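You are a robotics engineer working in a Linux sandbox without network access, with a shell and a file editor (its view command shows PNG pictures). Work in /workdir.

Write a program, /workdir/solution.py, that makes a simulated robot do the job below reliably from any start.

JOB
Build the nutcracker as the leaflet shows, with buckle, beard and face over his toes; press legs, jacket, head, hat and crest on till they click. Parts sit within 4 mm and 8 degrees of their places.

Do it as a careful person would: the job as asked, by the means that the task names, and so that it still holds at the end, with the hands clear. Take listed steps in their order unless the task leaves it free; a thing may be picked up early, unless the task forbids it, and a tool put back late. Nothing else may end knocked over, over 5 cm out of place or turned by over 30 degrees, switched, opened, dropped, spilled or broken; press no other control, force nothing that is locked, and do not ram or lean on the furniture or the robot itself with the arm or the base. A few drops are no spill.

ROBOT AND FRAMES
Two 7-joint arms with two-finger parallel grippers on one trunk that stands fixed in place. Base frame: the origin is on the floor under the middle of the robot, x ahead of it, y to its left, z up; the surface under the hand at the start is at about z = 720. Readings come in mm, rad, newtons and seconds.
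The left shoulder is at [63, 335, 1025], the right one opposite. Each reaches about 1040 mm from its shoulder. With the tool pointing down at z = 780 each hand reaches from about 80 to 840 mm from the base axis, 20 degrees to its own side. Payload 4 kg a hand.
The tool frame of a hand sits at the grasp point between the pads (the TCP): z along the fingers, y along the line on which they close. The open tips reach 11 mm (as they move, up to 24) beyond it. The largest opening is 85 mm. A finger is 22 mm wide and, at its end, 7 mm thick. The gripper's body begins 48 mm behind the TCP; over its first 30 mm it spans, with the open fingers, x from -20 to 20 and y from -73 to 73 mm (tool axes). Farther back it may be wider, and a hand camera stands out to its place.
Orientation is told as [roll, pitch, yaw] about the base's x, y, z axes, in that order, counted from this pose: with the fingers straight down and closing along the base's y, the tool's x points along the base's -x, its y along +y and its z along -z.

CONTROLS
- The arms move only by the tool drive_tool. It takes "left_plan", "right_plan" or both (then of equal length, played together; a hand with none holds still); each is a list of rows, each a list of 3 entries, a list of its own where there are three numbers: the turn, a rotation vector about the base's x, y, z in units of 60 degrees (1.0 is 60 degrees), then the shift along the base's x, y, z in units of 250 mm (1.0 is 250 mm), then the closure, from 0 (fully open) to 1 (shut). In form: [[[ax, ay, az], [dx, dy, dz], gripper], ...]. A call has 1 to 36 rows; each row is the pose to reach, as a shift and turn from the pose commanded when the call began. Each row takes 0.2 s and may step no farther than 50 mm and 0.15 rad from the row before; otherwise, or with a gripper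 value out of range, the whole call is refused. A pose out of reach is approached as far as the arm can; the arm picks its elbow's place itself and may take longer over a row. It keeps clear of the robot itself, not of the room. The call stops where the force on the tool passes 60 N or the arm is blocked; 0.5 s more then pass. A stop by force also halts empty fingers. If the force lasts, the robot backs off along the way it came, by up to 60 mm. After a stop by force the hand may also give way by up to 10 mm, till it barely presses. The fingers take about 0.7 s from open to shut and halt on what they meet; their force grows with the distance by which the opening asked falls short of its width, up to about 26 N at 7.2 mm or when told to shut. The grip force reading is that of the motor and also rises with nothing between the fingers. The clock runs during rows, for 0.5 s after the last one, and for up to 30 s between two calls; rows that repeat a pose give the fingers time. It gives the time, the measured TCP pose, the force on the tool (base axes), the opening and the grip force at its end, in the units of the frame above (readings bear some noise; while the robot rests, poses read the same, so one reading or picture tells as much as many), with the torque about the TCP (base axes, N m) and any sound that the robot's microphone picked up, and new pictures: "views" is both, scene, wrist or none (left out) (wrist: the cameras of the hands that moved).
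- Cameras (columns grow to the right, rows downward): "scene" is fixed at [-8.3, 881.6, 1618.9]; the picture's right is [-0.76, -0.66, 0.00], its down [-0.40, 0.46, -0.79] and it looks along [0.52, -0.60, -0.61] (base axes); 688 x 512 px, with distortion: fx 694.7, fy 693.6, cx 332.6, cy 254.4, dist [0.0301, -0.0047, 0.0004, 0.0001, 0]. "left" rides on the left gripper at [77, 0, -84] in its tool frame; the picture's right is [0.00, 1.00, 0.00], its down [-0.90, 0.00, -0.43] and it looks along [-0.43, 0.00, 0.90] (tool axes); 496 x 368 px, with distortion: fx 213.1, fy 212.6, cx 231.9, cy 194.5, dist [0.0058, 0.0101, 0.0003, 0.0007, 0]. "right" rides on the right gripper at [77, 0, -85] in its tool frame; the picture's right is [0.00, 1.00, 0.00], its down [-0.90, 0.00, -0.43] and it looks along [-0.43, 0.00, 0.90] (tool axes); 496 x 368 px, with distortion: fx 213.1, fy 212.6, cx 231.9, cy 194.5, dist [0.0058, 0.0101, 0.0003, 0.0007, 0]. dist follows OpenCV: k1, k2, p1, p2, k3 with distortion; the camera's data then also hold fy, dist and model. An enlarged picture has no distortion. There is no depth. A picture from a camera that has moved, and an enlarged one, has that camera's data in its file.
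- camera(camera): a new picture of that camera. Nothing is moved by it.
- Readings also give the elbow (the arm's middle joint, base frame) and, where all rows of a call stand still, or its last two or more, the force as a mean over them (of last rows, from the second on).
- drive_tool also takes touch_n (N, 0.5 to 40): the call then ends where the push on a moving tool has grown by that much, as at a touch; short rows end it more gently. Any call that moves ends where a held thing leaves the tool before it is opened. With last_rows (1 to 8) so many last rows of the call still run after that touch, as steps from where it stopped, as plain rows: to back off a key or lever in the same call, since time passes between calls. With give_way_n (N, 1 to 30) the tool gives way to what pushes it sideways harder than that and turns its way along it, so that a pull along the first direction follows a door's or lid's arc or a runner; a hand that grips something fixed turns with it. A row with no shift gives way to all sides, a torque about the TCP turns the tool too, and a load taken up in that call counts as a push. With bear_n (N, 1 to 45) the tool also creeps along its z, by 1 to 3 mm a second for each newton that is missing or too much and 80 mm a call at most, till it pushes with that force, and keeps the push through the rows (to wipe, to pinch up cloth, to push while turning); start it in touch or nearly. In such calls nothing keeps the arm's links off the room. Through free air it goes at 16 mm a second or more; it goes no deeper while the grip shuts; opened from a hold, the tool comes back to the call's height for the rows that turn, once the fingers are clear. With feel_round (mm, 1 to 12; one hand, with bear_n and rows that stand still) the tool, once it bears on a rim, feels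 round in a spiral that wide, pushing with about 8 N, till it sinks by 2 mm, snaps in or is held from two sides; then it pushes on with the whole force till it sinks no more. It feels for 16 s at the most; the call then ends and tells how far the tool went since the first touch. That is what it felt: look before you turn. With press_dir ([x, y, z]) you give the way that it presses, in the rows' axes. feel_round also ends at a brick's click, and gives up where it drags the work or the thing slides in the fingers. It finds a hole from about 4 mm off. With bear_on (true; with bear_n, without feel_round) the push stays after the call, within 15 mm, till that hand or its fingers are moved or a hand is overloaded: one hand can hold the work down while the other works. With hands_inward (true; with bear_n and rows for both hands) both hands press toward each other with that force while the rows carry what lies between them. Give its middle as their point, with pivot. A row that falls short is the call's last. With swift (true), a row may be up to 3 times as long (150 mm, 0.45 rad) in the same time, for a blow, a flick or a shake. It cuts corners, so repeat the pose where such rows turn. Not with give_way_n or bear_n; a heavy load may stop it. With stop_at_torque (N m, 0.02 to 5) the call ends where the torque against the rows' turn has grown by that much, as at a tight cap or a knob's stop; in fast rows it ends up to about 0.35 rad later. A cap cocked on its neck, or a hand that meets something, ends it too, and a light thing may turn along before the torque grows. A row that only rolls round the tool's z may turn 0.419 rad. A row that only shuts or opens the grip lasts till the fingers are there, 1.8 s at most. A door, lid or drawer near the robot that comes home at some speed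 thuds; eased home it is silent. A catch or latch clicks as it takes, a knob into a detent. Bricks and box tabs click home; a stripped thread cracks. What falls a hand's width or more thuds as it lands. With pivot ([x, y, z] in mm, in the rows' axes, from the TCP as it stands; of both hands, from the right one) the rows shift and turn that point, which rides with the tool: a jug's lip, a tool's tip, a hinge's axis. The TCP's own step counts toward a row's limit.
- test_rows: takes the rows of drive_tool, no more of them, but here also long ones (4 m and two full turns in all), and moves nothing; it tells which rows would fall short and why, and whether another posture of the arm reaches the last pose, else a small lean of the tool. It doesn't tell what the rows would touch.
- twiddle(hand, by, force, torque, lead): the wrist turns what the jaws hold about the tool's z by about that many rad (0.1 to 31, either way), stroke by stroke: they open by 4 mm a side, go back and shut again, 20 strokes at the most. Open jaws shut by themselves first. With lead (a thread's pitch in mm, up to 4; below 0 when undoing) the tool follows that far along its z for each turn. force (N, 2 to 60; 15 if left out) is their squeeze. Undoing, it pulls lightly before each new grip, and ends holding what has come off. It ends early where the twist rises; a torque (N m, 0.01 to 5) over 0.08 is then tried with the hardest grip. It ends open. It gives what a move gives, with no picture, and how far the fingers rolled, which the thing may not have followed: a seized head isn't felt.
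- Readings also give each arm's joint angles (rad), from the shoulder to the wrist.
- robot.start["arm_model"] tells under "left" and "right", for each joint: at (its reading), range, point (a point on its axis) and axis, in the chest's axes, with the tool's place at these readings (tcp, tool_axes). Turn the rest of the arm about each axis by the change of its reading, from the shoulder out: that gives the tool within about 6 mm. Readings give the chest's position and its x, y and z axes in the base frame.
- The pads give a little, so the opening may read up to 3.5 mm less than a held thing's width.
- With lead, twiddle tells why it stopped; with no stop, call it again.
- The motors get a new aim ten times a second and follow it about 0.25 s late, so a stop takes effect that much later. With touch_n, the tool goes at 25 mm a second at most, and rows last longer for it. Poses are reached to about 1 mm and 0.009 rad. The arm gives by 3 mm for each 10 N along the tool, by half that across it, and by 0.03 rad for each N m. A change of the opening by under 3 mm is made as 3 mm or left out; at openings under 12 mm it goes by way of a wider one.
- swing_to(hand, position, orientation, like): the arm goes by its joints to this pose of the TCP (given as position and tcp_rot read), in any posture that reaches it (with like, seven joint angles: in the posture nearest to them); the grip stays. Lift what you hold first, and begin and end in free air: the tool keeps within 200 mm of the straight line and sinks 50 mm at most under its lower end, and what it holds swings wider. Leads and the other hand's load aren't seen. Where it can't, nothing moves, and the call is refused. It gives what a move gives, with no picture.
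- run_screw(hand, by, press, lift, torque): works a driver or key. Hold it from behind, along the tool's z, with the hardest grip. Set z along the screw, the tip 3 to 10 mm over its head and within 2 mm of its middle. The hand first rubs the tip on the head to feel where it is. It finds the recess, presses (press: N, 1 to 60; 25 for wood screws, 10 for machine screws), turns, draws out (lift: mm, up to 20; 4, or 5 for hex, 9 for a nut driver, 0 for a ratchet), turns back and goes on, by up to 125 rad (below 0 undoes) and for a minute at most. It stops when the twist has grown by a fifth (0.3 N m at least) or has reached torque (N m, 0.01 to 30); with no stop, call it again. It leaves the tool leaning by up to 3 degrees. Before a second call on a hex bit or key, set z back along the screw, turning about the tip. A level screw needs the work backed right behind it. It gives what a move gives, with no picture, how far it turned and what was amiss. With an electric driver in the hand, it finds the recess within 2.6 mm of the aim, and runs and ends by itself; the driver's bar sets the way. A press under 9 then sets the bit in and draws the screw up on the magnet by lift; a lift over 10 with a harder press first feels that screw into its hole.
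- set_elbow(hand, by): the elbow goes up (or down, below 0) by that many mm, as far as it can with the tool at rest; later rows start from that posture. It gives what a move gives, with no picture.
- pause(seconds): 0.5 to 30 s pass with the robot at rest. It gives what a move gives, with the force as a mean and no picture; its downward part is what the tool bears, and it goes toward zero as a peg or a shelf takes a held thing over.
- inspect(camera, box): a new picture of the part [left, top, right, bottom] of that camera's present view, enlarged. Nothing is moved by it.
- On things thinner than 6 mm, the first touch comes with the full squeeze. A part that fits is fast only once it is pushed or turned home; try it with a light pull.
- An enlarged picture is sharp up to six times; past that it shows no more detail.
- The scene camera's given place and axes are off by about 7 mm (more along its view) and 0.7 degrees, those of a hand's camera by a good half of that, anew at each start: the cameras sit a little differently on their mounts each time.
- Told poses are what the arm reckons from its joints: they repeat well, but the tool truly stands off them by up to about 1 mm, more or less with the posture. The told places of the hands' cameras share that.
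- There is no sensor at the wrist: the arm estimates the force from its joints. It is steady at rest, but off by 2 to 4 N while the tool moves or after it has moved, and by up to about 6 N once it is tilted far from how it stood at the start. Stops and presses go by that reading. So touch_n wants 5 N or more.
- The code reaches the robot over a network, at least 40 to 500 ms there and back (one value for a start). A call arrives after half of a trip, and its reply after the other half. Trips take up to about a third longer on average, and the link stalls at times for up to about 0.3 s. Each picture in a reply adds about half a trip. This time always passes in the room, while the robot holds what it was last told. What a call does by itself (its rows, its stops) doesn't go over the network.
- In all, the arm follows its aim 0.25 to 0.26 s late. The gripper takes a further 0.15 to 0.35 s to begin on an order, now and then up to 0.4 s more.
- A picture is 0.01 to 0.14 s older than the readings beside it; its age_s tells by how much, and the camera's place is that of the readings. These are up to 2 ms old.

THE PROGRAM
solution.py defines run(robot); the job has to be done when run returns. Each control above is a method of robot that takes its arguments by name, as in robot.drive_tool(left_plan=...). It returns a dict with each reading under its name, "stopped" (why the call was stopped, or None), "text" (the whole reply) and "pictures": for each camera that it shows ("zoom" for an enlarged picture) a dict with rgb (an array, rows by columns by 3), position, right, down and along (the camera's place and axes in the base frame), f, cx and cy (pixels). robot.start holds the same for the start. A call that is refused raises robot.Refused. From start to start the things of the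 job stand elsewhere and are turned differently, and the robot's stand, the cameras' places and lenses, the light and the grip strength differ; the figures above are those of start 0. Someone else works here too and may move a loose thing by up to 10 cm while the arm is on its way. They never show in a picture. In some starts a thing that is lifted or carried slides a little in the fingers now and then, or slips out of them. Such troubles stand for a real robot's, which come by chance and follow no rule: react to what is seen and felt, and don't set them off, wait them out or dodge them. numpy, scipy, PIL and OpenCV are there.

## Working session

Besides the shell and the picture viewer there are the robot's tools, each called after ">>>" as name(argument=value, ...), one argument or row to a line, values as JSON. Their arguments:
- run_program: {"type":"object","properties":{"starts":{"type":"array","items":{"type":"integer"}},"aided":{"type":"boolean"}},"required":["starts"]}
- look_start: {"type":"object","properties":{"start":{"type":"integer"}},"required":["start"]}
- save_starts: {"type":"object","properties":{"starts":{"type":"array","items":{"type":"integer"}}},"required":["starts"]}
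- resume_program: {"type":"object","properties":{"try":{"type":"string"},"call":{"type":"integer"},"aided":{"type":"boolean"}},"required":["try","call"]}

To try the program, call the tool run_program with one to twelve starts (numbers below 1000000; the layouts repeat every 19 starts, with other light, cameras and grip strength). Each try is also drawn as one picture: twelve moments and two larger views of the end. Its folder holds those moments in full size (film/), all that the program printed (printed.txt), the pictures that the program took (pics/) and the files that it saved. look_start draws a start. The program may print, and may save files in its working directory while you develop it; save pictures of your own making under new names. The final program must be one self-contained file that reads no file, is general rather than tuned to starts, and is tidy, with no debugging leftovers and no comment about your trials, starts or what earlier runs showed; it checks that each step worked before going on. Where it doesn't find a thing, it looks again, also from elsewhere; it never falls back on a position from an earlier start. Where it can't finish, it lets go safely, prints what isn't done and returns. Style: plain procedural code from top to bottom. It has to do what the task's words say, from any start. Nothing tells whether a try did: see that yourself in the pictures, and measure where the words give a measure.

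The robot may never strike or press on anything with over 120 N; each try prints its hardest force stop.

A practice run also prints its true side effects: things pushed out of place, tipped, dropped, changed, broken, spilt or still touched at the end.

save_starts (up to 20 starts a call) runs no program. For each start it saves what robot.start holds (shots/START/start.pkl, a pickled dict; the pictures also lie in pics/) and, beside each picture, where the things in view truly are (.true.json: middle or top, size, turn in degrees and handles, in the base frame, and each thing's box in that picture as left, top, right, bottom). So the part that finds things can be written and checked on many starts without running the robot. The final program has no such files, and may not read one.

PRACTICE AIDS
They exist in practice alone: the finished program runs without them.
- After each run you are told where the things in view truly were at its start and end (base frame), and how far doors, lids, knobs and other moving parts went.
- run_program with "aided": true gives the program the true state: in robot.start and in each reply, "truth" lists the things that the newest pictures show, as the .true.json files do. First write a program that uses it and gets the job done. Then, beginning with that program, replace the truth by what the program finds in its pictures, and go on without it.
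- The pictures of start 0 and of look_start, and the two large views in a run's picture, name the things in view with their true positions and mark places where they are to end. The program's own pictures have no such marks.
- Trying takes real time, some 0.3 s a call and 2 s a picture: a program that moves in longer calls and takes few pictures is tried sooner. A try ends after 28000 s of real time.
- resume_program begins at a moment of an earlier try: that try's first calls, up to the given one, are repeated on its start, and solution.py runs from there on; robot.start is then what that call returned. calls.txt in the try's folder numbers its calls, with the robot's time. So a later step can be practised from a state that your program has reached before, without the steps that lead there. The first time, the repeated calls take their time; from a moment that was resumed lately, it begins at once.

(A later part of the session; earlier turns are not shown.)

```bash
cd /workdir; cat src/c_arm.py src/e_plan.py
```

```text
# ---------------------------------------------------------------- what the program knows

JOB = Bag()
HANDS = {}
DOWN = frame(np.diag([-1.0, 1.0, -1.0]))
UPPER_ARM, FOREARM, WRIST_TO_TCP = 420.8, 314.4, 309.5


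class GiveUp(Exception):
    pass


def begin(robot):
    vars(JOB).update(robot=robot, reply=robot.start, table=720.0, poses={}, placed={}, shunned=[], grips={}, top=None,
                     clicks=0)
    for name, side in (('left', 1), ('right', -1)):
        picture = robot.start['pictures'][name]
        hand = HANDS[name] = Bag(name=name, side=side, shoulder=np.array([61, 333 * side, 1025.0]), opening=85.0,
                                 eye_error=np.eye(4), gain=np.array([1.04, 1, 0.95]), load=None, hold=None)
        hand.lens = view_of(picture, hand.eye_error, hand.gain)
        hand.mount = inverse(tool(hand)) @ hand.lens.told


def kind_of(name):
    return name.split()[0]


def model_of(name):
    return MODELS[kind_of(name)]


def reading(hand, what):
    return np.array(JOB.reply[f'{hand.name}_{what}'], float)


def tool(hand):
    return frame(Rot.from_euler('xyz', reading(hand, 'tcp_rot')).as_matrix(), reading(hand, 'position')) @ DOWN


def set_pose(name, pose):
    """Notes where a thing is; the figure goes with its plinth."""
    JOB.poses[name] = pose if name in STEPS else levelled(pose)
    if name == 'plinth':
        JOB.poses.update({part: JOB.poses[name] @ place for part, place in JOB.placed.items()})


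# ---------------------------------------------------------------- reach and clearance

def tip(gap):
    """How far the finger tips stand beyond the TCP at this opening."""
    return np.sqrt(57.15 ** 2 - (gap / 2 - 5) ** 2) - 32.1


def hand_boxes(gap):
    """The hand as boxes (x from, to, y from, to, z from, to) in the tool frame, each mirrored in y."""
    g, t = gap / 2, tip(gap)
    wide = max(g + 36, 70)
    return np.array([[-11, 11, g, g + 7.5, t - 38, t], [-8, 8, g, g + 14, t - 40, t - 6],
                     [-20, 20, 0.6 * g, g + 35, -60, t - 39], [-21, 21, -wide, wide, -100, -47],
                     [-58, 43, -43, 43, -230, -82], [38, 106, -26, 26, -130, -81],
                     [0, 90, -50, 50, -180, -140], [-54, 54, -54, 54, -360, -230]])


def load_boxes(name):
    return np.array([np.c_[rings.min((0, 1)), rings.max((0, 1))].ravel()
                     for colour, rings in SHAPES[kind_of(name)] if colour != 'hole'])


def box_distance(poses, boxes, points, mirror=True):
    """For each pose, the least distance from its boxes to the points (below 0 where they overlap)."""
    middles, halves = np.float32(boxes[:, ::2] + boxes[:, 1::2]) / 2, np.float32(boxes[:, 1::2] - boxes[:, ::2]) / 2
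    low, high = (middles - halves).min(0) - 40, (middles + halves).max(0) + 40
    out = np.full(len(poses), 40.0)
    for i, pose in enumerate(np.float32(poses)):
        local = pose[:3, :3].T @ points.T - (pose[:3, 3] @ pose[:3, :3])[:, None]
        if mirror:
            local[1] = np.abs(local[1])
        local = local[:, ((local > low[:, None]) & (local < high[:, None])).all(0)]
        if local.size:
            out[i] = min(40, (np.abs(local - middles[:, :, None]) - halves[:, :, None]).max(1).min())
    return out


def above_table(poses, boxes):
    """How far the lowest corner of the boxes stands above the table."""
    up = poses[..., 2, :3].copy()
    up[..., 1] = -np.abs(up[..., 1])
    lowest = np.minimum(up[..., None, :] * boxes[..., ::2], up[..., None, :] * boxes[..., 1::2]).sum(-1).min(-1)
    return poses[..., 2, 3] + lowest - JOB.table


def obstacles(without=None):
    """Points on everything that stands on the table."""
    clouds = [np.array([[0, 0, 0]])]
    for name, pose in JOB.poses.items():
        if name != without:
            model = model_of(name)
            every = max(1, round((4.5 / SPACING.get(kind_of(name), 2)) ** 2))
            clouds.append(apply(pose, np.vstack([model.skin[::every], model.edge[model.sharp][::3]])))
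    points = np.vstack(clouds)
    points = np.float32(points[np.abs(points[:, 2] - JOB.table) > 0.5])
    return Bag(points=points, tree=cKDTree(points))


def posture(hand, poses):
    """The arm with its elbow up: wrist and elbow, stretch, wrist bend, the forearm's roll and the whole roll."""
    fingers = poses[..., :3, 2]
    wrist = poses[..., :3, 3] - WRIST_TO_TCP * fingers
    stretch, out = norm(wrist - hand.shoulder), unit(wrist - hand.shoulder)
    along = np.clip((UPPER_ARM ** 2 - FOREARM ** 2 + stretch ** 2) / (2 * stretch), 0, UPPER_ARM - 0.5)[..., None]
    hinge = unit(np.cross(UP, out))
    lift = np.sqrt(UPPER_ARM ** 2 - along ** 2) * np.cross(out, hinge)
    forearm = unit(wrist - hand.shoulder - along * out - lift)
    across = np.cross(hinge, forearm)
    cosine = np.sum(forearm * fingers, -1)
    closing = poses[..., :3, 1]
    closing = closing - (np.sum(closing * forearm, -1) / (1.0001 + cosine))[..., None] * (forearm + fingers)
    return Bag(wrist=wrist, hub=hand.shoulder + along * out, lift=lift, hinge=hinge, stretch=stretch,
               bend=np.arccos(cosine.clip(-1, 1)),
               roll=np.arctan2(np.sum(fingers * hinge, -1), np.sum(fingers * across, -1)),
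               twist=np.arctan2(np.sum(closing * across, -1), -np.sum(closing * hinge, -1)))


def in_reach(arm):
    return (arm.stretch > 290) & (arm.stretch < 728) & (arm.bend < 1.95)


def wrap(angle):
    return (angle + np.pi) % (2 * np.pi) - np.pi


def effort(hand, poses):
    """How awkward the poses are for the arm; endless where it can't reach them, or a little above them."""
    arm = posture(hand, poses)
    raised = norm(arm.wrist + 30 * UP - hand.shoulder)
    cost = (1.2 * ramp(raised, 660, 730) ** 2 + ramp(arm.bend, 1.6, 1.95) + 0.3 * ramp(arm.bend, 0.4, 0.1)
            + 0.5 * ramp(np.abs(wrap(arm.twist - arm.roll)), 2.2, np.pi) + 0.5 * ramp(np.abs(arm.roll), 1.2, 2.2)
            + 0.4 * np.arccos(-poses[..., 2, 2].clip(-1, 1)) ** 2 + ramp(arm.hub[..., 2] + arm.lift[..., 2], 1425, 1445))
    for shunned_hand, pose in JOB.shunned:
        if shunned_hand is hand:
            alike = np.sum(poses[..., :3, :3] * pose[:3, :3], (-1, -2)) > 2.8
            cost = cost + 3 * (alike & (norm(poses[..., :3, 3] - pose[:3, 3]) < 45))
    crossed = hand.side * arm.wrist[..., 1] < -180
    return np.where(in_reach(arm) & (raised < 729) & (poses[..., 2, 2] < 0.2) & ~crossed, cost, np.inf)


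def clearance(hand, poses, gap, cloud, loaded=False):
    """The least room around the hand, its forearm and, if loaded, what it holds."""
    boxes = hand_boxes(gap)
    room = np.minimum(box_distance(poses, boxes, cloud.points), above_table(poses, boxes))
    if loaded:
        room = np.minimum(room, box_distance(poses @ hand.hold, load_boxes(hand.load), cloud.points, mirror=False))
        corners = apply(hand.hold, model_of(hand.load).corners)
        room = np.minimum(room, (poses[:, 2, :3] @ corners.T).min(1) + poses[:, 2, 3] - JOB.table)
    arm = posture(hand, poses)
    sideways = norm(arm.lift)[:, None] * arm.hinge
    elbows = np.array([arm.hub + arm.lift * np.cos(a) + sideways * np.sin(a) for a in (-0.9, 0, 0.9)])
    spots = np.array([arm.wrist + (elbows - arm.wrist) * share for share in (0.2, 0.45, 0.7, 1)])
    return np.minimum(room, cloud.tree.query(spots, distance_upper_bound=100)[0].min((0, 1)) - 55)


# ---------------------------------------------------------------- moving

def between(start, end, turns=0, step=20, angle=0.12):
    """Poses from after start up to end: a straight shift, the shortest swing and a roll with extra whole turns."""
    axis = np.cross(start[:3, 2], end[:3, 2])
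    swing = unit(axis) * np.arctan2(norm(axis), start[:3, 2] @ end[:3, 2])
    roll = rotvec((spin(swing) @ start[:3, :3]).T @ end[:3, :3])[2] + 2 * np.pi * turns
    way = end[:3, 3] - start[:3, 3]
    count = int(np.ceil(max(norm(way) / step, np.hypot(norm(swing), roll) / angle, 1)))
    shares = np.arange(1, count + 1)[:, None] / count
    poses = np.tile(np.eye(4), (count, 1, 1))
    poses[:, :3, :3] = spin(shares * swing) @ start[:3, :3] @ spin(shares * roll * UP)
    poses[:, :3, 3] = start[:3, 3] + shares * way
    return poses


def rows_of(hand, start, poses):
    """The poses as rows; a turn goes on counting past half a circle."""
    rows, before = [], np.zeros(3)
    for pose in poses:
        short = rotvec(pose[:3, :3] @ start[:3, :3].T)
        before = min(short, short - 2 * np.pi * unit(short), key=lambda vector: norm(vector - before))
        rows.append([(before / np.radians(60)).tolist(), ((pose[:3, 3] - start[:3, 3]) / 250).tolist(),
                     float(np.clip(1 - hand.opening / 85, 0, 1))])
    return {f'{hand.name}_plan': rows}


def drive(hand, poses, **options):
    """Plays the poses as rows. Tells whether all were reached with no stop."""
    start, poses = tool(hand), list(poses)
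    while poses:
        count = next((i for i, pose in enumerate(poses) if i == 36 or apart(start, pose)[1] > 150), len(poses))
        JOB.reply = JOB.robot.drive_tool(**rows_of(hand, start, poses[:count]), **options)
        JOB.clicks += 'snap' in JOB.reply['text']
        if JOB.reply['stopped'] or 'as far as the arm can' in JOB.reply['text']:
            return False
        start, poses = poses[count - 1], poses[count:]
    return True


def slide(hand, pose, step=20, **options):
    """A short straight move."""
    return drive(hand, [*between(tool(hand), pose, step=step, angle=0.08), pose], **options)


def settle(hand, pose, point=np.zeros(3)):
    """Nudges the hand until this point of the tool frame stands where the pose has it."""
    for share in (1, 0.7, 0.7, 0.7):
        now = tool(hand)
        miss = apply(pose, point) - apply(now, point)
        if apart(now, pose)[1] > 0.8:
            slide(hand, pose)
        elif norm(miss * [1, 1, 0.5]) > 0.8:
            slide(hand, shift(miss * share) @ now)


def fingers(hand, opening):
    hand.opening = opening
    drive(hand, [tool(hand)])
    return float(reading(hand, 'finger_gap'))


def reachable(hand, poses):
    """Asks the robot whether the arm can follow these poses from where it stands."""
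    picked = np.unique(np.linspace(0, len(poses) - 1, min(len(poses), 36)).round().astype(int))
    try:
        return 'every row is in reach' in JOB.robot.test_rows(**rows_of(hand, tool(hand), np.array(poses)[picked]))['text']
    except JOB.robot.Refused:
        return False


def ways_out(hand, pose, room, margin):
    """Poses in the open that can be reached from this one by a straight move, with no less room on the way."""
    least = min(room(pose[None])[0] - 1, margin)
    found = [pose] if least >= margin else []
    home = unit((hand.shoulder - pose[:3, 3]) * [1, 1, 0])
    for direction in (UP, unit(UP + 0.5 * home), -pose[:3, 2], unit(UP + 1.5 * home), unit(0.2 * UP + home)):
        poses = np.array([shift(direction * far) @ pose for far in np.arange(15, 330, 15)])
        rooms = room(poses)
        good = np.cumprod((rooms >= least) & in_reach(posture(hand, poses))) > 0
        found += list(poses[good & (rooms >= margin)][::3])
    return found


def routes(hand, goal, without):
    """Yields clear routes to the goal, the shortest first, as lists of (pose, extra turns on the way to it)."""
    start, cloud = tool(hand), obstacles(without or hand.load)
    gap = max(hand.opening, reading(hand, 'finger_gap'))
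    joints = reading(hand, 'joint angles')
    rolled = hand.side * (joints[6] + joints[4])

    def room(poses):
        return clearance(hand, poses, gap, cloud, hand.load is not None)

    def length(stops):
        places = np.array([pose[:3, 3] for pose in (start, *stops, goal)])
        off_table = 2 * ramp(places[1:-1, 0], 570, 400).max() * 170 if hand.load else 0
        return norm(np.diff(places, axis=0)).sum() + off_table

    twists = [np.unwrap(np.r_[rolled, posture(hand, between(start, goal, turns)).twist])[-1] for turns in (0, -1, 1)]
    roll = np.clip(posture(hand, goal).roll, -1.6, 1.6)
    windings = sorted((abs(twist - roll) - 0.5 * (turns == 0), turns) for twist, turns in zip(twists, (0, -1, 1)))
    for margin in (22, 10):
        pairs = sorted(((a, b) for a in ways_out(hand, start, room, margin) for b in ways_out(hand, goal, room, margin)),
                       key=length)
        for _, turns in windings[:2]:
            given = 0
            for first, last in pairs[:20] + pairs[20::max(1, len(pairs) // 100)]:
                poses = between(first, last, turns)
                if (in_reach(posture(hand, poses)).all() and room(poses[2::5]).min(initial=40) >= margin
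                        and room(poses).min() >= margin):
                    yield [(first, 0), (last, turns), (goal, 0)]
                    given += 1
                    if given == 2:
                        break


def travel(hand, goal, then=(), without=None):
    """Goes to the goal by a clear route, provided that the arm can go on from there through the poses in then."""
    other = HANDS['left' if hand.name == 'right' else 'right']
    mine, theirs = [other.side * np.r_[pose[1, 3], posture(hand, pose).wrist[1]] for pose in (goal, tool(other))]
    if theirs.min() - mine.max() < 400 and apart(tool(other), park_pose(other))[0] > 30:
        park(other)
    for route in routes(hand, goal, without):
        starts = [tool(hand)] + [pose for pose, _ in route]
        dense = [pose for start, (end, turns) in zip(starts, route) for pose in between(start, end, turns, 40, 0.2)]
        if reachable(hand, dense + list(then)):
            speeds = [(30, 0.12), (45, 0.14) if hand.load else (75, 0.3), (30, 0.12)]
            poses = [pose for start, (end, turns), speed in zip(starts, route, speeds) if max(apart(start, end)) > 0.01
                     for pose in [*between(start, end, turns, *speed), end]]
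            return drive(hand, poses + [goal], swift=hand.load is None)
    return False


def park_pose(hand):
    return shift(430, 600 * hand.side, 1000) @ turn('y', -5) @ turn('z', 180) @ DOWN


def tangled(hand):
    """Whether the arm has wound itself into a posture that hems it in."""
    joints = reading(hand, 'joint angles')
    return abs(joints[0]) > 2 or joints[1] < 0 or abs(joints[2]) > 1.8 or abs(joints[4]) > 2 or joints[5] < 0


def park(hand):
    """Takes the hand out of the other's way, and untangles its arm."""
    pose = park_pose(hand)
    if travel(hand, pose) and not tangled(hand):
        return
    if apart(tool(hand), pose)[0] > 100 and not travel(hand, frame(tool(hand)[:3, :3], pose[:3, 3])):
        raise GiveUp(f'the {hand.name} arm finds no way back')
    angles = Rot.from_matrix((pose @ DOWN)[:3, :3]).as_euler('xyz')
    JOB.reply = JOB.robot.swing_to(hand=hand.name, position=pose[:3, 3].tolist(), orientation=angles.tolist(),
                                   like=[-0.7, 0.3, 0, 1.7, 0, 1.1, 0.7])


def within_reach(hand, pose):
    """The pose, drawn toward the shoulder as far as the arm needs."""
    arm = posture(hand, pose)
    return shift(unit((hand.shoulder - arm.wrist) * [1, 1, 0]) * max(0, arm.stretch - 720) * 1.15) @ pose


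# ---------------------------------------------------------------- planning grips

def grip_lines(point, headings, dislike=0.0, lean=0):
    """Ways to close the fingers about a point of a part; heading 0 closes along its y."""
    return [(shift(point) @ turn('z', heading) @ turn('x', lean) @ DOWN, dislike, lean) for heading in headings]


def round_from(least):
    """Headings at least so many degrees off the part's front and back."""
    return [heading for heading in range(0, 360, 15) if least <= heading % 180 <= 180 - least]


SQUARE = (0, 90, 180, 270)
GRIP_LINES = {
    'leg': grip_lines((0, 0, 58), [0]),
    'skirt': grip_lines((0, 0, 42), SQUARE) + grip_lines((0, 0, 14), round_from(0), 0.8),
    'belt': grip_lines((0, 0, 7), round_from(45)),
    'jacket': (grip_lines((0, 0, 48), round_from(60)) + grip_lines((0, 0, 55), (0, 180), 0.5)
               + grip_lines((0, 0, 73), SQUARE, 0.8)),
    'arm': [line for lean in (0, -8, 8, -16, 16) for line in grip_lines((7.7, 0, -1), (0, 180), abs(lean) / 8, lean)],
    'head': grip_lines((0, 0, 30), round_from(45)),
    'hat': grip_lines((0, 0, 28), [0]),
    'crest': grip_lines((0, 0, 16), [0]) + grip_lines((0, 0, 14), [0], 1.5, 90),
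    'staff': grip_lines((0, 0, 100), [0]) + grip_lines((0, 0, 70), [0], 0.2) + grip_lines((0, 0, 161), [0], 1.5),
}
TILTS = [0] + [side * tilt for tilt in (12, 25, 38, 50, 63, 76, 90, 110, 130) for side in (1, -1)]
PAD_SPOTS = [(0, 16, 0), (0, 10, 0.25), (0, 7, 0.5), (0, 5, 0.8), (6, 5, 1.1), (-6, 5, 1.1), (0, 3, 1.8)]     # aside, deep, dislike
FITS_EVERY = {'leg': 15, 'hat': 15, 'crest': 15, 'staff': 15, 'skirt': 180}       # degrees
SPARE = 14


def grips_of(kind):
    """All grips of a part: tool poses in the part's frame, with widths and dislikes."""
    if kind not in JOB.grips:
        points = np.float32(np.vstack([MODELS[kind].skin, MODELS[kind].edge[::2]]))
        rows = []
        for line, dislike, lean in GRIP_LINES[kind]:
            for tilt in TILTS:
                for aside, deep, shallow in PAD_SPOTS:
                    tips = line @ turn('y', tilt) @ shift(aside, 0, deep)
                    x, y, z = apply(inverse(tips), points).T
                    between_pads = y[(np.abs(x) < 11) & (z < 0) & (z > -38)]
                    width, off = np.ptp(between_pads), (between_pads.max() + between_pads.min()) / 2
                    if width > 74 or abs(off) > 3 or (lean in (-16, -8, 8, 16) and deep != 10):
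                        continue
                    pose = tips @ shift(0, off, -tip(width))
                    if box_distance(pose[None], hand_boxes(width)[2:], points)[0] > 1:
                        rows.append((pose, width, dislike + shallow, lean * (abs(lean) < 45)))
        JOB.grips[kind] = Bag(**dict(zip(('pose', 'width', 'dislike', 'lean'), map(np.array, zip(*rows)))))
    return JOB.grips[kind]


def turned_copies(name, pose):
    return [pose @ turn('z', yaw) for yaw in range(0, 360, FITS_EVERY.get(kind_of(name), 360))]


def table_top():
    """The part of the table that is known to be there: all that lies between the things on it."""
    feet = np.vstack([apply(pose, model_of(name).corners)[:, :2] for name, pose in JOB.poses.items()])
    return Delaunay(feet[ConvexHull(feet).vertices])


def free_spots(name, cloud):
    """A few roomy places on the table, among the things that stood there."""
    spots = np.mgrid[570:780:25, -500:550:25, :1].reshape(3, -1).T + JOB.table * UP
    for side in ((30, 0), (-30, 0), (0, 30), (0, -30)):
        spots = spots[JOB.top.find_simplex(spots[:, :2] + side) >= 0]
    room = cloud.tree.query(spots + 20 * UP)[0]
    worth = np.minimum(room, 120) - norm(spots - JOB.poses[name][:3, 3]) / 12 - np.abs(spots[:, 0] - 650) / 10
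    chosen = []
    for i in np.argsort(-worth):
        if room[i] > 62 and len(chosen) < 5 and all(norm(spots[i] - other) > 80 for other in chosen):
            chosen.append(spots[i])
    return chosen


def halts(name, cloud, resting):
    """Poses in which the part could be put down on the way, to be taken anew."""
    kind = kind_of(name)
    rests = [] if kind in ('arm', 'staff') else [np.eye(4)]
    if resting[2, 2] < 0.7:
        level = turn('z', -np.degrees(np.arctan2(resting[1, 2], resting[0, 2]))) @ resting
        rests.append(lying(kind, np.degrees(np.arctan2(level[2, 1], -level[2, 0]))))
    return [shift(spot) @ turn('z', yaw) @ rest for spot in free_spots(name, cloud) for rest in rests
            for yaw in range(0, 360, 15)]


def tightness(hand, pose, width, cloud):
    """How cramped it is to take or leave a part at this tool pose; endless where the hand doesn't fit."""
    room = clearance(hand, np.array([pose, shift(25 * UP) @ pose]), width, cloud).min()
    if room > 1:
        backed = np.array([pose @ shift(0, 0, -far) for far in (0, 30, 60)])
        room = min(room, clearance(hand, backed, min(width + SPARE, 85), cloud).min())
    return 1.5 * ramp(room, 12, 1) ** 2 if room > 1 else np.inf


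def plan(name, goals, holder=None):
    """The first move of the easiest chain of at most three that takes the part to one of the goals.

    A move takes the part with one hand and leaves it at a goal or on a free spot of the table. With a holder, the
    first move goes on with the grip that this hand has.
    """
    grips, cloud, hands = grips_of(kind_of(name)), obstacles(name), list(HANDS.values())
    count = len(grips.pose)
    poses, widths = np.vstack([grips.pose] * 2), np.tile(grips.width, 2)
    dislikes, owners = np.tile(grips.dislike, 2) + 4, np.repeat([0, 1], count)
    starts = turned_copies(name, JOB.poses[name])
    if holder:
        poses, widths = np.vstack([poses, inverse(holder.hold)[None]]), np.r_[widths, holder.width]
        dislikes, owners, starts = np.r_[dislikes, np.inf], np.r_[owners, hands.index(holder)], []
    stations, cost, checked = [], np.zeros((0, len(poses))), np.zeros((0, len(poses)), bool)
    boxes = np.array([hand_boxes(width + extra) for extra in (0, SPARE) for width in np.minimum(widths, 85 - extra)])
    for with_halts in (False, True):
        added = halts(name, cloud, JOB.poses[name]) if with_halts else goals + starts
        rows = np.zeros((len(added), len(poses)))
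        for row, station in zip(rows, added):
            tools = station @ poses
            row[(above_table(np.vstack([tools] * 2), boxes).reshape(2, -1) < 1.3).any(0)] = np.inf
            for i, hand in enumerate(hands):
                wanted = (owners == i) & (row == 0)
                row[wanted] = effort(hand, tools[wanted]) + 0.1 * with_halts
                if not with_halts and len(starts) and any(station is start for start in starts):
                    row[wanted] += 0.25 * ramp(np.sum(tools[wanted, :3, :3] * tool(hand)[:3, :3], (1, 2)), 3, 2.8)
        stations += added
        cost, checked = np.vstack([cost, rows]), np.vstack([checked, np.isinf(rows)])
        while chain := cheapest_chain(cost, dislikes, len(goals), len(starts), 3 if with_halts else 1):
            unchecked = [(station, grip, rivals) for station, grip, rivals in chain if not checked[station, grip]]
            if not unchecked:
                grip, end = chain[0][1], chain[0 if holder else 1][0]
                return Bag(hand=hands[owners[grip]], width=widths[grip], lean=grips.lean[grip % count],
                           grasp=stations[chain[0][0]] @ poses[grip], end=stations[end],
                           goal=end if end < len(goals) else None)
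            for station, grip, rivals in unchecked:
                order = np.argsort(np.where(checked[station], np.inf, cost[station] + rivals))
                for other in {grip, *order[:25 if with_halts else 8]}:
                    if not checked[station, other]:
                        cost[station, other] += tightness(hands[owners[other]], stations[station] @ poses[other],
                                                          widths[other], cloud)
                        checked[station, other] = True
    return None


def cheapest_chain(cost, dislikes, goals, starts, moves):
    """The (station, grip, cost of each grip otherwise) at each taking and leaving along the cheapest chain.

    Rows of cost are stations: goals, starts, then halts. Columns are grips; with no starts the last is in hand.
    """
    to_go = np.r_[np.zeros(goals), np.full(len(cost) - goals, np.inf)]
    stages = []
    for _ in range(moves):
        leaving = cost + to_go[:, None]
        carrying = leaving.min(0)
        taking = cost + (carrying + dislikes)
        stages.append((leaving.argmin(0), taking.argmin(1), carrying + dislikes))
        best = taking.min(1)
        to_go = np.r_[np.zeros(goals), np.full(starts, np.inf), best[goals + starts:]]
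    if np.isinf(best[goals:goals + starts].min() if starts else carrying[-1]):
        return []
    chain, station = [], goals + best[goals:goals + starts].argmin() if starts else None
    for leave, take, onward in stages[::-1]:
        grip, so_far = len(dislikes) - 1, np.full(len(dislikes), np.inf)
        if station is not None:
            grip, so_far = take[station], cost[station] + dislikes
            chain.append((station, grip, onward))
        station = leave[grip]
        chain.append((station, grip, so_far))
        if station < goals:
            return chain
```

```bash
cd /workdir; cat src/f_steps.py src/d_look.py
```

```text
# ---------------------------------------------------------------- the steps of the leaflet

LEG_PLACES = [shift(14.5, 0, 24), shift(-14.5, 0, 24)]
ARM_PLACES = [shift(32.8, 0, 189), shift(-32.8, 0, 189) @ turn('z', 180)]
STEPS = {       # part: its places on the plinth, what carries it, how far it slides on, whether it clicks
    'leg 1': (LEG_PLACES, ['plinth'], 13, True),
    'leg 2': (LEG_PLACES, ['plinth'], 13, True),
    'skirt': ([shift(0, 0, 92)], ['leg 1', 'leg 2'], 11, False),
    'belt': ([shift(0, 0, 120)], ['skirt'], 23, False),
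    'jacket': ([shift(0, 0, 131)], ['skirt', 'belt'], 12, True),
    'arm 1': (ARM_PLACES, ['jacket'], 12.5, False),
    'arm 2': (ARM_PLACES, ['jacket'], 12.5, False),
    'head': ([shift(0, 0, 197)], ['jacket'], 11, True),
    'hat': ([shift(0, 0, 239)], ['head'], 11, True),
    'crest': ([shift(0, 0, 279)], ['hat'], 9, True),
    'staff': ([shift(-47, -28, 5)], ['plinth'], 19, False),
}


def backed_off(hand, pose):
    """The two poses by which the open hand comes to this one, the farther first."""
    return within_reach(hand, pose @ shift(0, 0, -65)), pose @ shift(0, 0, -28)


def let_go(hand, rest):
    """Opens the fingers, leaving the part at this pose, and draws back along them."""
    JOB.poses[hand.load], hand.load = rest, None
    fingers(hand, min(hand.width + SPARE, 85))
    far, near = backed_off(hand, tool(hand))
    drive(hand, [*between(tool(hand), near, step=10), *between(near, far), far])


def lose(hand):
    """The part has left the fingers: waits for it to come to rest and finds it again."""
    name, fell_from = hand.load, tool(hand) @ hand.hold
    print(f'The {name} slipped out of the {hand.name} hand.')
    hand.load = None
    fingers(hand, 85)
    JOB.reply = JOB.robot.pause(seconds=2)
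    if apart(fell_from, JOB.poses[name])[0] > 150 or not look_at_part(hand, name, True):
        JOB.poses[name] = shift(*fell_from[:2, 3], JOB.table)
        search_for(name)


def still_held(hand):
    return reading(hand, 'finger_gap') > max(hand.width - 8, 3)


def take(name, move):
    """Grips the part and lifts it. Returns early, to have the move planned anew, where things aren't as planned."""
    hand, model = move.hand, model_of(name)
    middle = shift(model.middle * UP)
    grip, planned = inverse(JOB.poses[name]) @ move.grasp, JOB.poses[name]
    hand.opening = min(move.width + SPARE, 85)
    far, near = backed_off(hand, move.grasp)
    if not travel(hand, far, then=[near, move.grasp, shift(28 * UP) @ move.grasp]):
        JOB.shunned.append((hand, move.grasp))
        return
    if not look_at_part(hand, name, True):
        return search_for(name)
    moved, swung = apart(JOB.poses[name] @ middle, planned @ middle)
    grasp = JOB.poses[name] @ grip
    if moved > 8 or swung > 8 or np.isinf(tightness(hand, grasp, move.width, obstacles(name)) + effort(hand, grasp)):
        return
    seen, near = JOB.poses[name], backed_off(hand, grasp)[1]
    if not drive(hand, [*between(tool(hand), near, step=5), *between(near, grasp, step=4), grasp], touch_n=10):
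        JOB.shunned.append((hand, grasp))
    elif look_at_part(hand, name, False) and apart(JOB.poses[name] @ middle, seen @ middle)[0] < 3:
        settle(hand, JOB.poses[name] @ grip)
        if move.width - 7 < fingers(hand, 0) < move.width + 4:
            return lift(hand, name, grip, move.lean)
        fingers(hand, min(move.width + SPARE, 85))
        JOB.shunned.append((hand, grasp))
    drive(hand, [*between(tool(hand), near, step=10), *between(near, far), far])


def lift(hand, name, grip, lean):
    hand.load, hand.width = name, float(reading(hand, 'finger_gap'))
    hand.hold = inverse(tool(hand)) @ JOB.poses[name]
    hand.hold[1, 3] = inverse(grip)[1, 3] + (hand.hold[1, :3] - inverse(grip)[1, :3]) @ -grip[:3, 3]
    slide(hand, shift(28 * UP) @ tool(hand), step=6)
    if not look_at_load(hand, lean) and not still_held(hand):
        lose(hand)


def set_down(hand, rest):
    """Puts the held part down on the table."""
    name = hand.load
    pose = rest @ inverse(hand.hold)
    if not travel(hand, shift(25 * UP) @ pose, then=[pose]):
        return JOB.shunned.append((hand, pose))
    look_at_load(hand)
    moved, swung = apart(rest @ inverse(hand.hold), pose)
    if still_held(hand) and moved < 4 and swung < 4:
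        pose = rest @ inverse(hand.hold)
        slide(hand, shift(8 * UP) @ pose)
        slide(hand, shift(-1.5 * UP) @ pose, step=2, touch_n=7)
        let_go(hand, rest)


def lookout(hand, hover, carriers):
    """A pose near the hover from which the camera sees the top of the carriers well."""
    points = np.vstack([apply(JOB.poses[name], model_of(name).skin[::10]) for name in carriers])
    target = hover @ hand.hold
    points = points[np.argsort(norm(points - target[:3, 3]))[:80]]
    aside = unit(hover[:3, 0] * [1, 1, 0] + 1e-3 * hover[:3, 2])
    poses = [within_reach(hand, shift(up * UP - across * aside) @ hover @ shift(0, 0, -back))
             for up in (0, 30, 60, 90) for across in (0, 35, 70) for back in (0, 50)]
    rooms = clearance(hand, np.array(poses), hand.width, obstacles(hand.load), True)
    costs = []
    for pose, room in zip(poses, rooms):
        hand.lens.pose = pose @ hand.mount
        eye = hand.lens.pose[:3, 3]
        others = [name for name in JOB.poses if name != hand.load]
        covered = hidden(blockers(hand, pose, points.mean(0), 30, others), points, eye) | ~in_picture(hand.lens, points)
        steep = unit(eye - points.mean(0))[2]
        costs.append(3 * covered.mean() + norm(eye - points.mean(0)) / 250 - steep + apart(pose, hover)[0] / 400
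                     + 10 * (room < 12 and pose is not poses[0]) + 10 * (not in_reach(posture(hand, pose))))
    return poses[np.argmin(costs)]


def measure_figure(hand, place, carriers):
    """Measures the figure, then the parts that carry this place. Gives the place's pose, or None if they have gone."""
    plinth, whole = JOB.poses['plinth'], with_riders('plinth', JOB.placed)
    part = merged([(model_of(name), JOB.placed.get(name, np.eye(4))) for name in carriers])
    view = snap(hand, apply(plinth, part.corners), 25, without=['plinth', *JOB.placed])
    guesses = [plinth @ turn('z', yaw) for yaw in (0, -4, 4)]
    fit = locate(whole, view, guesses, (9, 9, 0), 1.5, (4, 4, 0.7, 0.15, 0.15, 2))
    if fit.quality < LIKELY:
        return None
    set_pose('plinth', fit.pose)
    view.blockers = blockers(hand, tool(hand), apply(fit.pose, part.middle), 40, carriers)
    return refine(part, fit.pose, view, np.eye(3), np.array([0.7, 0.7, 0.4, 0.3, 0.3, 1]), 1.2) @ place


def press(hand, force, rows):
    drive(hand, rows, bear_n=force, press_dir=[0, 0, -1])


def put_on(hand, name, place):
    """Slides the held part onto its place and presses it home. Gives 'home', 'blocked' or None."""
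    _, carriers, depth, clicks = STEPS[name]
    seat = JOB.poses['plinth'] @ place @ inverse(hand.hold)
    rise = shift((depth + 7) * UP)
    if not travel(hand, lookout(hand, rise @ seat, carriers), then=[rise @ seat, seat]):
        return JOB.shunned.append((hand, seat))
    target = measure_figure(hand, place, carriers)
    if target is None:
        return search_for('plinth')
    seat = target @ inverse(hand.hold)
    if not travel(hand, rise @ seat, then=[seat]):
        return JOB.shunned.append((hand, seat))
    look_at_load(hand)
    moved, swung = apart(target @ inverse(hand.hold), seat)
    if not still_held(hand) or moved > 4 or swung > 4:
        return None
    seat = target @ inverse(hand.hold)
    mouth = apply(hand.hold, np.array([-13.3, 0, -12]) if kind_of(name) == 'arm' else np.zeros(3))
    settle(hand, shift((depth + 4) * UP) @ seat, mouth)

    def to_go():
        return tool(hand)[2, 3] - seat[2, 3]

    heard = JOB.clicks
    slide(hand, shift(-(to_go() + 1) * UP) @ tool(hand), step=2.5, touch_n=8)
    if to_go() > 4:
        start = tool(hand)
        wiggle = [shift(1.5 * np.cos(a), 1.5 * np.sin(a), 0) @ about(apply(start, mouth), turn('z', 4 * np.sin(a / 2))) @ start
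                  for a in np.arange(1, 13) * np.pi / 3]
        press(hand, 9, wiggle + [start] * 2)
    for force in (22, 32, 42) if clicks and to_go() <= 4 else ():
        if JOB.clicks == heard:
            press(hand, force, [tool(hand)] * 8)
    if not still_held(hand):
        return None
    if JOB.clicks == heard and (clicks or to_go() > 4):
        slide(hand, rise @ seat, step=6)
        return 'blocked'
    let_go(hand, target)
    return 'home'


def sits_right(hand, name, place):
    """Looks whether the part is within a few mm and degrees of its place; notes where it is if not."""
    model, wanted = model_of(name), JOB.poses['plinth'] @ place
    view = snap(hand, apply(wanted, model.corners), 12, without=[name])
    fit = locate(model, view, [shift(4 * UP) @ wanted], (4.5, 4.5, 7.5), 1.5, (3, 3, 2, 1.5, 1.5, 4), np.eye(3))
    JOB.poses[name] = nearest_alike(name, fit.pose, wanted)
    middle = shift(model.middle * UP)
    off, askew = apart(JOB.poses[name] @ middle, wanted @ middle)
    return fit.quality > LIKELY and off < 3.5 and askew < 7


def fit_part(name):
    """Takes the part to its place, by as many moves and tries as that needs."""
    places = [place for place in STEPS[name][0] if all(place is not taken for taken in JOB.placed.values())]
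    options = [(place, copy) for place in places for copy in turned_copies(name, place)]
    JOB.shunned = []
    for _ in range(30):
        hand = next((hand for hand in HANDS.values() if hand.load), None)
        if hand and not still_held(hand):
            lose(hand)
            continue
        move = plan(name, [JOB.poses['plinth'] @ copy for _, copy in options], hand)
        if move is None:
            raise GiveUp(f'no grip takes the {name} to its place')
        if hand is None:
            take(name, move)
        elif move.goal is None:
            set_down(hand, move.end)
        else:
            place, copy = options[move.goal]
            outcome = put_on(hand, name, copy)
            if outcome == 'blocked' and name == 'skirt':
                hand.hold = hand.hold @ turn('z', 90)       # its two holes can't be seen from above
            if outcome == 'home' and sits_right(hand, name, copy):
                JOB.placed[name] = place
                JOB.poses[name] = JOB.poses['plinth'] @ place
                return
    raise GiveUp(f'the {name} would not go on')


def run(robot):
    begin(robot)
    try:
        survey(['leaflet', 'board', 'plinth'])
        JOB.table = np.mean([calibrate(hand) for hand in list(HANDS.values())[::-1]])
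        survey(['leaflet', 'board', *LOOSE])
        JOB.top = table_top()
        for name in STEPS:
            fit_part(name)
        print('The nutcracker is built.')
    except GiveUp as reason:
        print(f'Stopped: {reason}. Not done: {", ".join(name for name in STEPS if name not in JOB.placed)}.')
    for hand in HANDS.values():
        park(hand)


# ---------------------------------------------------------------- looking for things

SURE, LIKELY = 0.75, 0.62
ALIKE = {'leg': 1, 'hat': 1, 'crest': 1, 'staff': 1, 'skirt': 90}       # degrees after which a part looks the same
ROLL_STEP = {'leg': 360, 'hat': 360, 'crest': 360, 'staff': 360, 'skirt': 30, 'jacket': 22.5, 'head': 30, 'arm': 45}
TELLTALE = {'plinth': ('green', 30), 'leg': ('gold', 6), 'skirt': ('red', 15), 'belt': ('gold', 4), 'jacket': ('red', 20),
            'arm': ('red', 9), 'head': ('skin', 13), 'hat': ('blue', 15), 'crest': ('gold', 6),
            'staff': ('gold', 7)}       # a colour and the size of its patch
ON_BOARD = {'leg 1': shift(60, -85, 21), 'leg 2': shift(60, -25, 21), 'belt': shift(-45, 5, 21),
            'staff': shift(-40, -55, 5), 'arm 1': shift(33.3, 75, 110) @ turn('y', 3),
            'arm 2': shift(-33.3, 75, 110) @ turn('z', 180) @ turn('y', 3)}
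LOOSE = ['hat', 'jacket', 'skirt', 'head', 'crest']


def blockers(hand, pose, point, radius, without):
    """The solids of the hand, its load and the other things that could stand between its camera and the point."""
    gap = reading(hand, 'finger_gap')
    normals = np.repeat(np.eye(3), 2, 0) * np.tile([-1, 1], 3)[:, None]
    solids = [np.c_[normals, box * np.tile([-1, 1], 3)] for box in hand_boxes(gap)[:4]]
    solids = moved_solids(solids, pose) + moved_solids(solids[:3], pose @ np.diag([1, -1, 1, 1]))
    eye = apply(pose, hand.mount[:3, 3])
    line = np.linspace(eye, point, 30)
    for name, where in JOB.poses.items():
        model, where = model_of(name), pose @ hand.hold if name == hand.load else where
        if name not in without and norm(line - apply(where, model.middle)).min() < model.radius + radius:
            solids += moved_solids(model.solids, where)
    return solids


def snap(hand, points=None, margin=0, without=()):
    """A picture from the hand's camera, enlarged to the points and so many mm round them."""
    lens = hand.lens
    lens.pose = tool(hand) @ hand.mount @ hand.eye_error
    middle = half = lens.size / 2
    if points is not None:
        pixels, local = project(lens, points)
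        extent = np.ptp(pixels, axis=0) + 2 * margin * lens.f / max(local[:, 2].min(), 50)
        half = half * np.clip(max(extent / lens.size), 1 / 6, 1)
        middle = np.clip((pixels.min(0) + pixels.max(0)) / 2, half, lens.size - half)
    reply = JOB.robot.inspect(camera=hand.name, box=np.r_[middle - half, middle + half].round().astype(int).tolist())
    view = view_of(reply['pictures']['zoom'], hand.eye_error, hand.gain)
    if points is not None:
        view.blockers = blockers(hand, tool(hand), points.mean(0), norm(np.ptp(points, axis=0)) / 2, without)
    return view


def ray(view, pixels):
    return np.concatenate([(pixels - view.centre) / view.f, np.ones_like(pixels[..., :1])], -1) @ view.pose[:3, :3].T


def at_height(view, pixels, height):
    rays = ray(view, pixels)
    return view.pose[:3, 3] + rays * (height - view.pose[2, 3]) / np.minimum(rays[..., 2:], -1e-3)


def support(name, point):
    """The height of what a loose thing would rest on at this point."""
    for base, half, height in (('board', (85, 115), 21), ('plinth', (65, 47), 24)):
        if name in STEPS and base in JOB.poses:
            if (np.abs(apply(inverse(JOB.poses[base]), point)[:2]) < half).all():
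                return JOB.table + height
    return JOB.table


def resting_poses(name):
    """Every way in which the thing can rest on the plane z = 0 about the origin."""
    kind = kind_of(name)
    if kind == 'leaflet':
        return [turn('z', yaw) for yaw in range(-130, -49, 4)]
    step = 5 if kind in ('board', 'plinth', 'staff') else 10
    standing = [] if kind in ('arm', 'staff') else [0] if ALIKE.get(kind) == 1 else range(0, ALIKE.get(kind, 360), step)
    rolls = np.arange(0, 360 if kind != 'skirt' else 90, ROLL_STEP[kind]) if kind in ROLL_STEP else []
    return [turn('z', yaw) for yaw in standing] + [turn('z', yaw) @ pose for pose in [lying(kind, roll) for roll in rolls]
                                                   for yaw in range(0, 360, step if len(rolls) < 4 else 15)]


def nearest_alike(name, pose, old):
    """Of the poses in which the part looks the same, the one turned least from the old one."""
    step = ALIKE.get(kind_of(name), 360)
    offset = old[:3, :3].T @ pose[:3, :3]
    angle = np.degrees(np.arctan2(offset[0, 1] - offset[1, 0], offset[0, 0] + offset[1, 1]))
    return pose @ turn('z', step * round(angle / step))


def about(point, rotation):
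    return shift(point) @ rotation @ shift(-point)


def rest_slack(name):
    lean = {'arm': 2.5, 'staff': 1.5, 'leg': 0.6}.get(kind_of(name), 0.3)
    return 5, 5, 1.0 if lean > 1 else 0.3, lean, lean, 8


def patches(name, view):
    """Pixels at which the thing's telltale colour stands out on the table, the strongest first."""
    colour, size = TELLTALE[kind_of(name)]
    pixels = np.float32(np.dstack(np.meshgrid(*map(np.arange, view.size))))
    ground = at_height(view, pixels, JOB.table + 20)
    weight = np.float32((np.abs(ground[..., :2] - [735, 50]) < [255, 750]).all(-1))
    for other, pose in sorted(JOB.poses.items(), key=lambda item: item[0] != 'board'):
        if other not in (name, 'plinth') and all(other != hand.load for hand in HANDS.values()):
            outline, local = project(view, apply(pose, model_of(other).corners))
            if local[:, 2].min() > 20:
                hull = cv2.convexHull(np.int32(outline.round()))
                fade = (0.4 if colour in ('gold', 'skin') else 1) if other == 'board' else 0
                cv2.fillConvexPoly(weight, hull, fade)
                cv2.polylines(weight, [hull], True, fade, 5)
    spread = size / pixel_size(view, at_height(view, view.centre, JOB.table))
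    like = view.like[..., COLOURS.index(colour)] * (ramp(view.rgb.max(2), 70, 170) if colour in ('gold', 'skin') else 1)
    strength = cv2.GaussianBlur(like * weight, (0, 0), spread) - cv2.GaussianBlur(like * (weight > 0), (0, 0), 3 * spread)
    peaks = np.argwhere((strength == maximum_filter(strength, int(4 * spread) + 3)) & (strength > 0.03))
    return np.float64(sorted(peaks, key=lambda peak: -strength[tuple(peak)])).reshape(-1, 2)[:6, ::-1]


def leads(name, model, view):
    """The poses of the thing that best agree with a wide picture, each with its rough score."""
    rests = resting_poses(name)
    if kind_of(name) not in TELLTALE:
        spots = np.array([[750, y, JOB.table] for y in range(-600, 601, 200)])
        return [best_shifts(model, view, [shift(spot) @ pose for pose in rests], (200, 110, 0), 10)[0]
                for spot in spots[in_picture(view, spots)]]
    colour, size = TELLTALE[kind_of(name)]
    rests = rests[::1 + len(rests) // 150]
    marks = [apply(pose, model_of(name).skin[model_of(name).colour == COLOURS.index(colour)].mean(0)) for pose in rests]
    found = []
    for pixel in patches(name, view):
        floor = support(name, at_height(view, pixel, JOB.table + 30))
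        guesses = [shift(at_height(view, pixel, floor + mark[2]) - mark) @ pose for pose, mark in zip(rests, marks)]
        found.append(best_shifts(model, view, guesses, (10 + size, 10 + size, 0), 2 + size / 10)[0])
    return found


def find(name, overviews):
    """Looks closely at the best leads in these (hand, picture) pairs. Tells whether the thing is there."""
    riders = {'plinth': JOB.placed, 'board': ON_BOARD}.get(name, {})
    model, rests = with_riders(name, riders), resting_poses(name)
    ranked = sorted(((score, pose, hand) for hand, view in overviews for pose, score in leads(name, model, view)),
                    key=lambda lead: -lead[0])
    best, size = Bag(quality=0), model_of(name).radius
    for score, pose, hand in ranked[:4]:
        if best.quality > SURE and score < 0.9 * ranked[0][0]:
            break
        view = snap(hand, apply(pose, model.corners), 15 + size / 5, without=[name, *riders])
        hub = model_of(name).middle * UP
        under = shift(*apply(pose, hub)[:2], support(name, apply(pose, hub)))
        guesses = [pose] + [under @ rest for rest in rests if size < 100]
        fit = locate(model, view, guesses, (8 + size / 10, 8 + size / 10, 0), 1 + size / 40,
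                     rest_slack(name) if size < 100 else (10, 10, 2, 0.3, 0.3, 8), tries=6)
        best = max(best, fit, key=lambda option: option.quality)
    if best.quality > LIKELY:
        set_pose(name, best.pose)
    return best.quality > LIKELY


def with_riders(name, riders):
    """One model of a thing and all that sits on it."""
    return merged([(model_of(name), np.eye(4))] + [(model_of(rider), place) for rider, place in riders.items()])


def overview(hand, y, x=575, tilt=28):
    """A wide picture of the table from above its near edge, or None where the hand can't get there."""
    pose = shift(x, y, 1025) @ turn('y', -tilt) @ turn('z', 180) @ DOWN
    if hand.load is None:
        hand.opening = 85
    if clearance(hand, pose[None], 85, obstacles(hand.load), hand.load is not None)[0] > 15 and travel(hand, pose):
        return snap(hand)


def search_for(name):
    """Looks for the thing all over the table, from one place after another."""
    last = JOB.poses.get(name, np.eye(4))[1, 3]
    stands = [(hand, y * hand.side, x, tilt) for hand in HANDS.values()
              for y, x, tilt in ((300, 575, 28), (80, 540, 30), (440, 650, 28), (200, 650, 18))]
    for hand, y, x, tilt in sorted(stands, key=lambda stand: abs(stand[1] - last) + 2 * stand[2] + 300 * bool(stand[0].load)):
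        view = overview(hand, y, x, tilt)
        if view and find(name, [(hand, view)]):
            return
    raise GiveUp(f'the {name} is nowhere to be seen')


def balance(hand, view):
    """Takes the camera's colour cast from the grey of the table."""
    spots = np.mgrid[580:900:8, -500:600:8, :1].reshape(3, -1).T + JOB.table * UP
    colours = sample(view.rgb, project(view, spots[in_picture(view, spots)])[0])
    grey = colours[(np.ptp(colours, axis=1) < 0.3 * colours.max(1)) & (colours.max(1) > 30)]
    hand.gain = np.median(grey / grey.mean(1, keepdims=True), axis=0) ** 0.85
    view.like = likeness(view.rgb / hand.gain)


def survey(names):
    views = [(hand, overview(hand, 300 * hand.side)) for hand in HANDS.values()]
    views = [(hand, view) for hand, view in views if view]
    for hand, view in views:
        balance(hand, view)
    for name in names:
        if not find(name, views):
            search_for(name)
            return survey(names[names.index(name) + 1:])
        if name == 'board':
            JOB.poses.update({part: JOB.poses['board'] @ place for part, place in ON_BOARD.items()})


def viewpoints(hand, point, distance):
    """Tool poses whose camera has the point at this distance, clear of the fingers."""
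    out = point - hand.shoulder
    outward = np.degrees(np.arctan2(out[1], out[0]))
    spot = apply(hand.mount, distance * unit(np.array([0, -0.12, 1])))
    return np.array([shift(point) @ turn('z', outward + side) @ turn('y', -tilt) @ turn('z', roll) @ DOWN @ shift(-spot)
                     for side, tilt in [(0, 0), (0, 20), (0, 40), (-50, 25), (50, 25), (-30, 45), (30, 45)]
                     for roll in range(0, 360, 20)])


def solve_eye(hand, shots, marks):
    """Fits the camera's true seat on the hand, and the plinth's place, to where its marks were seen."""
    start = JOB.poses['plinth']

    def unpack(x):
        return frame(spin(x[3:6] / 500), x[:3]), start @ frame(spin(x[9] / 100 * UP), x[6:9])

    def misses(x):
        eye_error, plinth = unpack(x)
        out = [x[:6] / 5, [plinth[2, 3] - JOB.table]]
        for view, pixels in shots:
            view.pose = view.told @ eye_error
            seen, local = project(view, apply(plinth, marks))
            out.append(((seen - pixels) * local[:, 2:] / view.f / 0.3).ravel())
        return np.concatenate(out)

    result = least_squares(misses, np.zeros(10), loss='soft_l1')
    hand.eye_error, plinth = unpack(result.x)
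    set_pose('plinth', plinth)
    return np.abs(result.fun[7:]).mean() * 0.3


def calibrate(hand):
    """Measures how the camera truly sits on the hand, from pictures of the plinth taken from different sides."""
    model = MODELS['plinth']
    marks = np.array([[x, y, 23] for x in (-65, 65) for y in (-47, 47)] + [[0, 0, 36]])
    shots, tried = [], []
    for distance in (250, 200, 260, 190, 230, 210, 250, 200, 240, 220, 200, 250):
        plinth = JOB.poses['plinth']
        centre = apply(plinth, 24 * UP)
        poses = viewpoints(hand, centre, distance)
        looks = unit(centre - (poses @ hand.mount)[:, :3, 3])
        cost = effort(hand, poses) + 4 * ramp(-looks[:, 2], 0.8, 0.6)
        for earlier, look in tried:
            cost += 2 * ramp(np.sum(poses[:, :3, :3] * earlier[:3, :3], (1, 2)), 1.5, 3) + ramp(looks @ look, 0.75, 1)
        cost += 0.2 * ramp(np.sum(poses[:, :3, :3] * tool(hand)[:3, :3], (1, 2)), 3, -1)
        cost[(clearance(hand, poses, 85, obstacles()) < 30) | (above_table(poses, hand_boxes(85)) < 100)] = np.inf
        best = cost.argmin()
        tried.append((poses[best], looks[best]))
        if np.isinf(cost[best]) or not travel(hand, poses[best]):
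            continue
        view = snap(hand, apply(plinth, model.corners), 16, without=['plinth'])
        guesses = [plinth @ turn('z', yaw) for yaw in (-4, 0, 4)]
        fit = locate(model, view, guesses, (15, 15, 9), 3, (10, 10, 10, 2, 2, 5), np.eye(3))
        if fit.quality < LIKELY:
            search_for('plinth')
            shots = []
            continue
        pose = refine(model, fit.pose, view, np.eye(3), np.array([10, 10, 10, 3, 3, 3]), 1)
        shots.append((view, project(view, apply(pose, marks))[0]))
        if solve_eye(hand, shots, marks) > 0.7:
            shots = shots[-1:]
            solve_eye(hand, shots, marks)
        if len(shots) == 5:
            return JOB.poses['plinth'][2, 3]
    raise GiveUp(f'the {hand.name} camera could not be measured in')


def look_at_part(hand, name, thorough):
    """Measures a resting part from where the hand stands. Tells whether it is about where it was thought to be."""
    model, old = model_of(name), JOB.poses[name]
    middle = apply(old, model.middle * UP)
    span = 12 if thorough else 6
    view = snap(hand, apply(old, model.corners), span + 3, without=[name])
    guesses = [about(middle, turn('z', yaw)) @ old for yaw in (0, -6, 6)]
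    fit = locate(model, view, guesses, (span, span, 0), 1.5, rest_slack(name))
    if thorough and (name in LOOSE + ['belt'] or old[2, 2] < 0.7 or fit.quality < SURE):
        under = shift(middle[0], middle[1], support(name, middle))
        others = [under @ pose for pose in resting_poses(name) if (pose[2, 2] > 0.7) == (old[2, 2] > 0.7) or fit.quality < SURE]
        fit = locate(model, view, guesses + others, (span, span, 0), 2, rest_slack(name), tries=6)
    if fit.quality > LIKELY:
        JOB.poses[name] = nearest_alike(name, fit.pose, old)
    return fit.quality > LIKELY


def look_at_load(hand, lean=0):
    """Measures how the part sits in the fingers. Tells whether it is still there."""
    name, now = hand.load, tool(hand)
    gap = reading(hand, 'finger_gap')
    if gap < hand.width - 8 or gap < 3:
        return False
    model, old, axes = model_of(name), now @ hand.hold, now[:3, :3]
    view = snap(hand, apply(old, model.corners), 12, without=[name])
    pads = shift(0, 0, tip(gap) - 12)
    sinking = unit(axes[:, 1] * axes[2, 1] - UP)
    guesses = [shift(far * sinking) @ old for far in (0, 4, 8, 12, -4)]
    guesses += [now @ pads @ turn('y', swing) @ turn('x', lean * share) @ inverse(pads) @ hand.hold
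                for swing in range(-30, 31, 5) for share in ((0, 0.35, 0.7, 1) if lean else (0,))]
    fit = locate(model, view, guesses, (12, 1.5, 9), 1.5, (4, 1, 4, 4 if lean else 1.5, 6, 1.5), axes, keep=5)
    pose = nearest_alike(name, fit.pose, old)
    middle = shift(model.middle * UP)
    moved, swung = apart(pose @ middle, old @ middle)
    if moved < 2 and swung < 2.5:
        pose = refine(model, old, view, axes, np.array([0.7, 0.5, 0.5, 0.4, 0.4, 1]), 2)
    if fit.quality > LIKELY:
        hand.hold = inverse(now) @ pose
    return fit.quality > LIKELY
```

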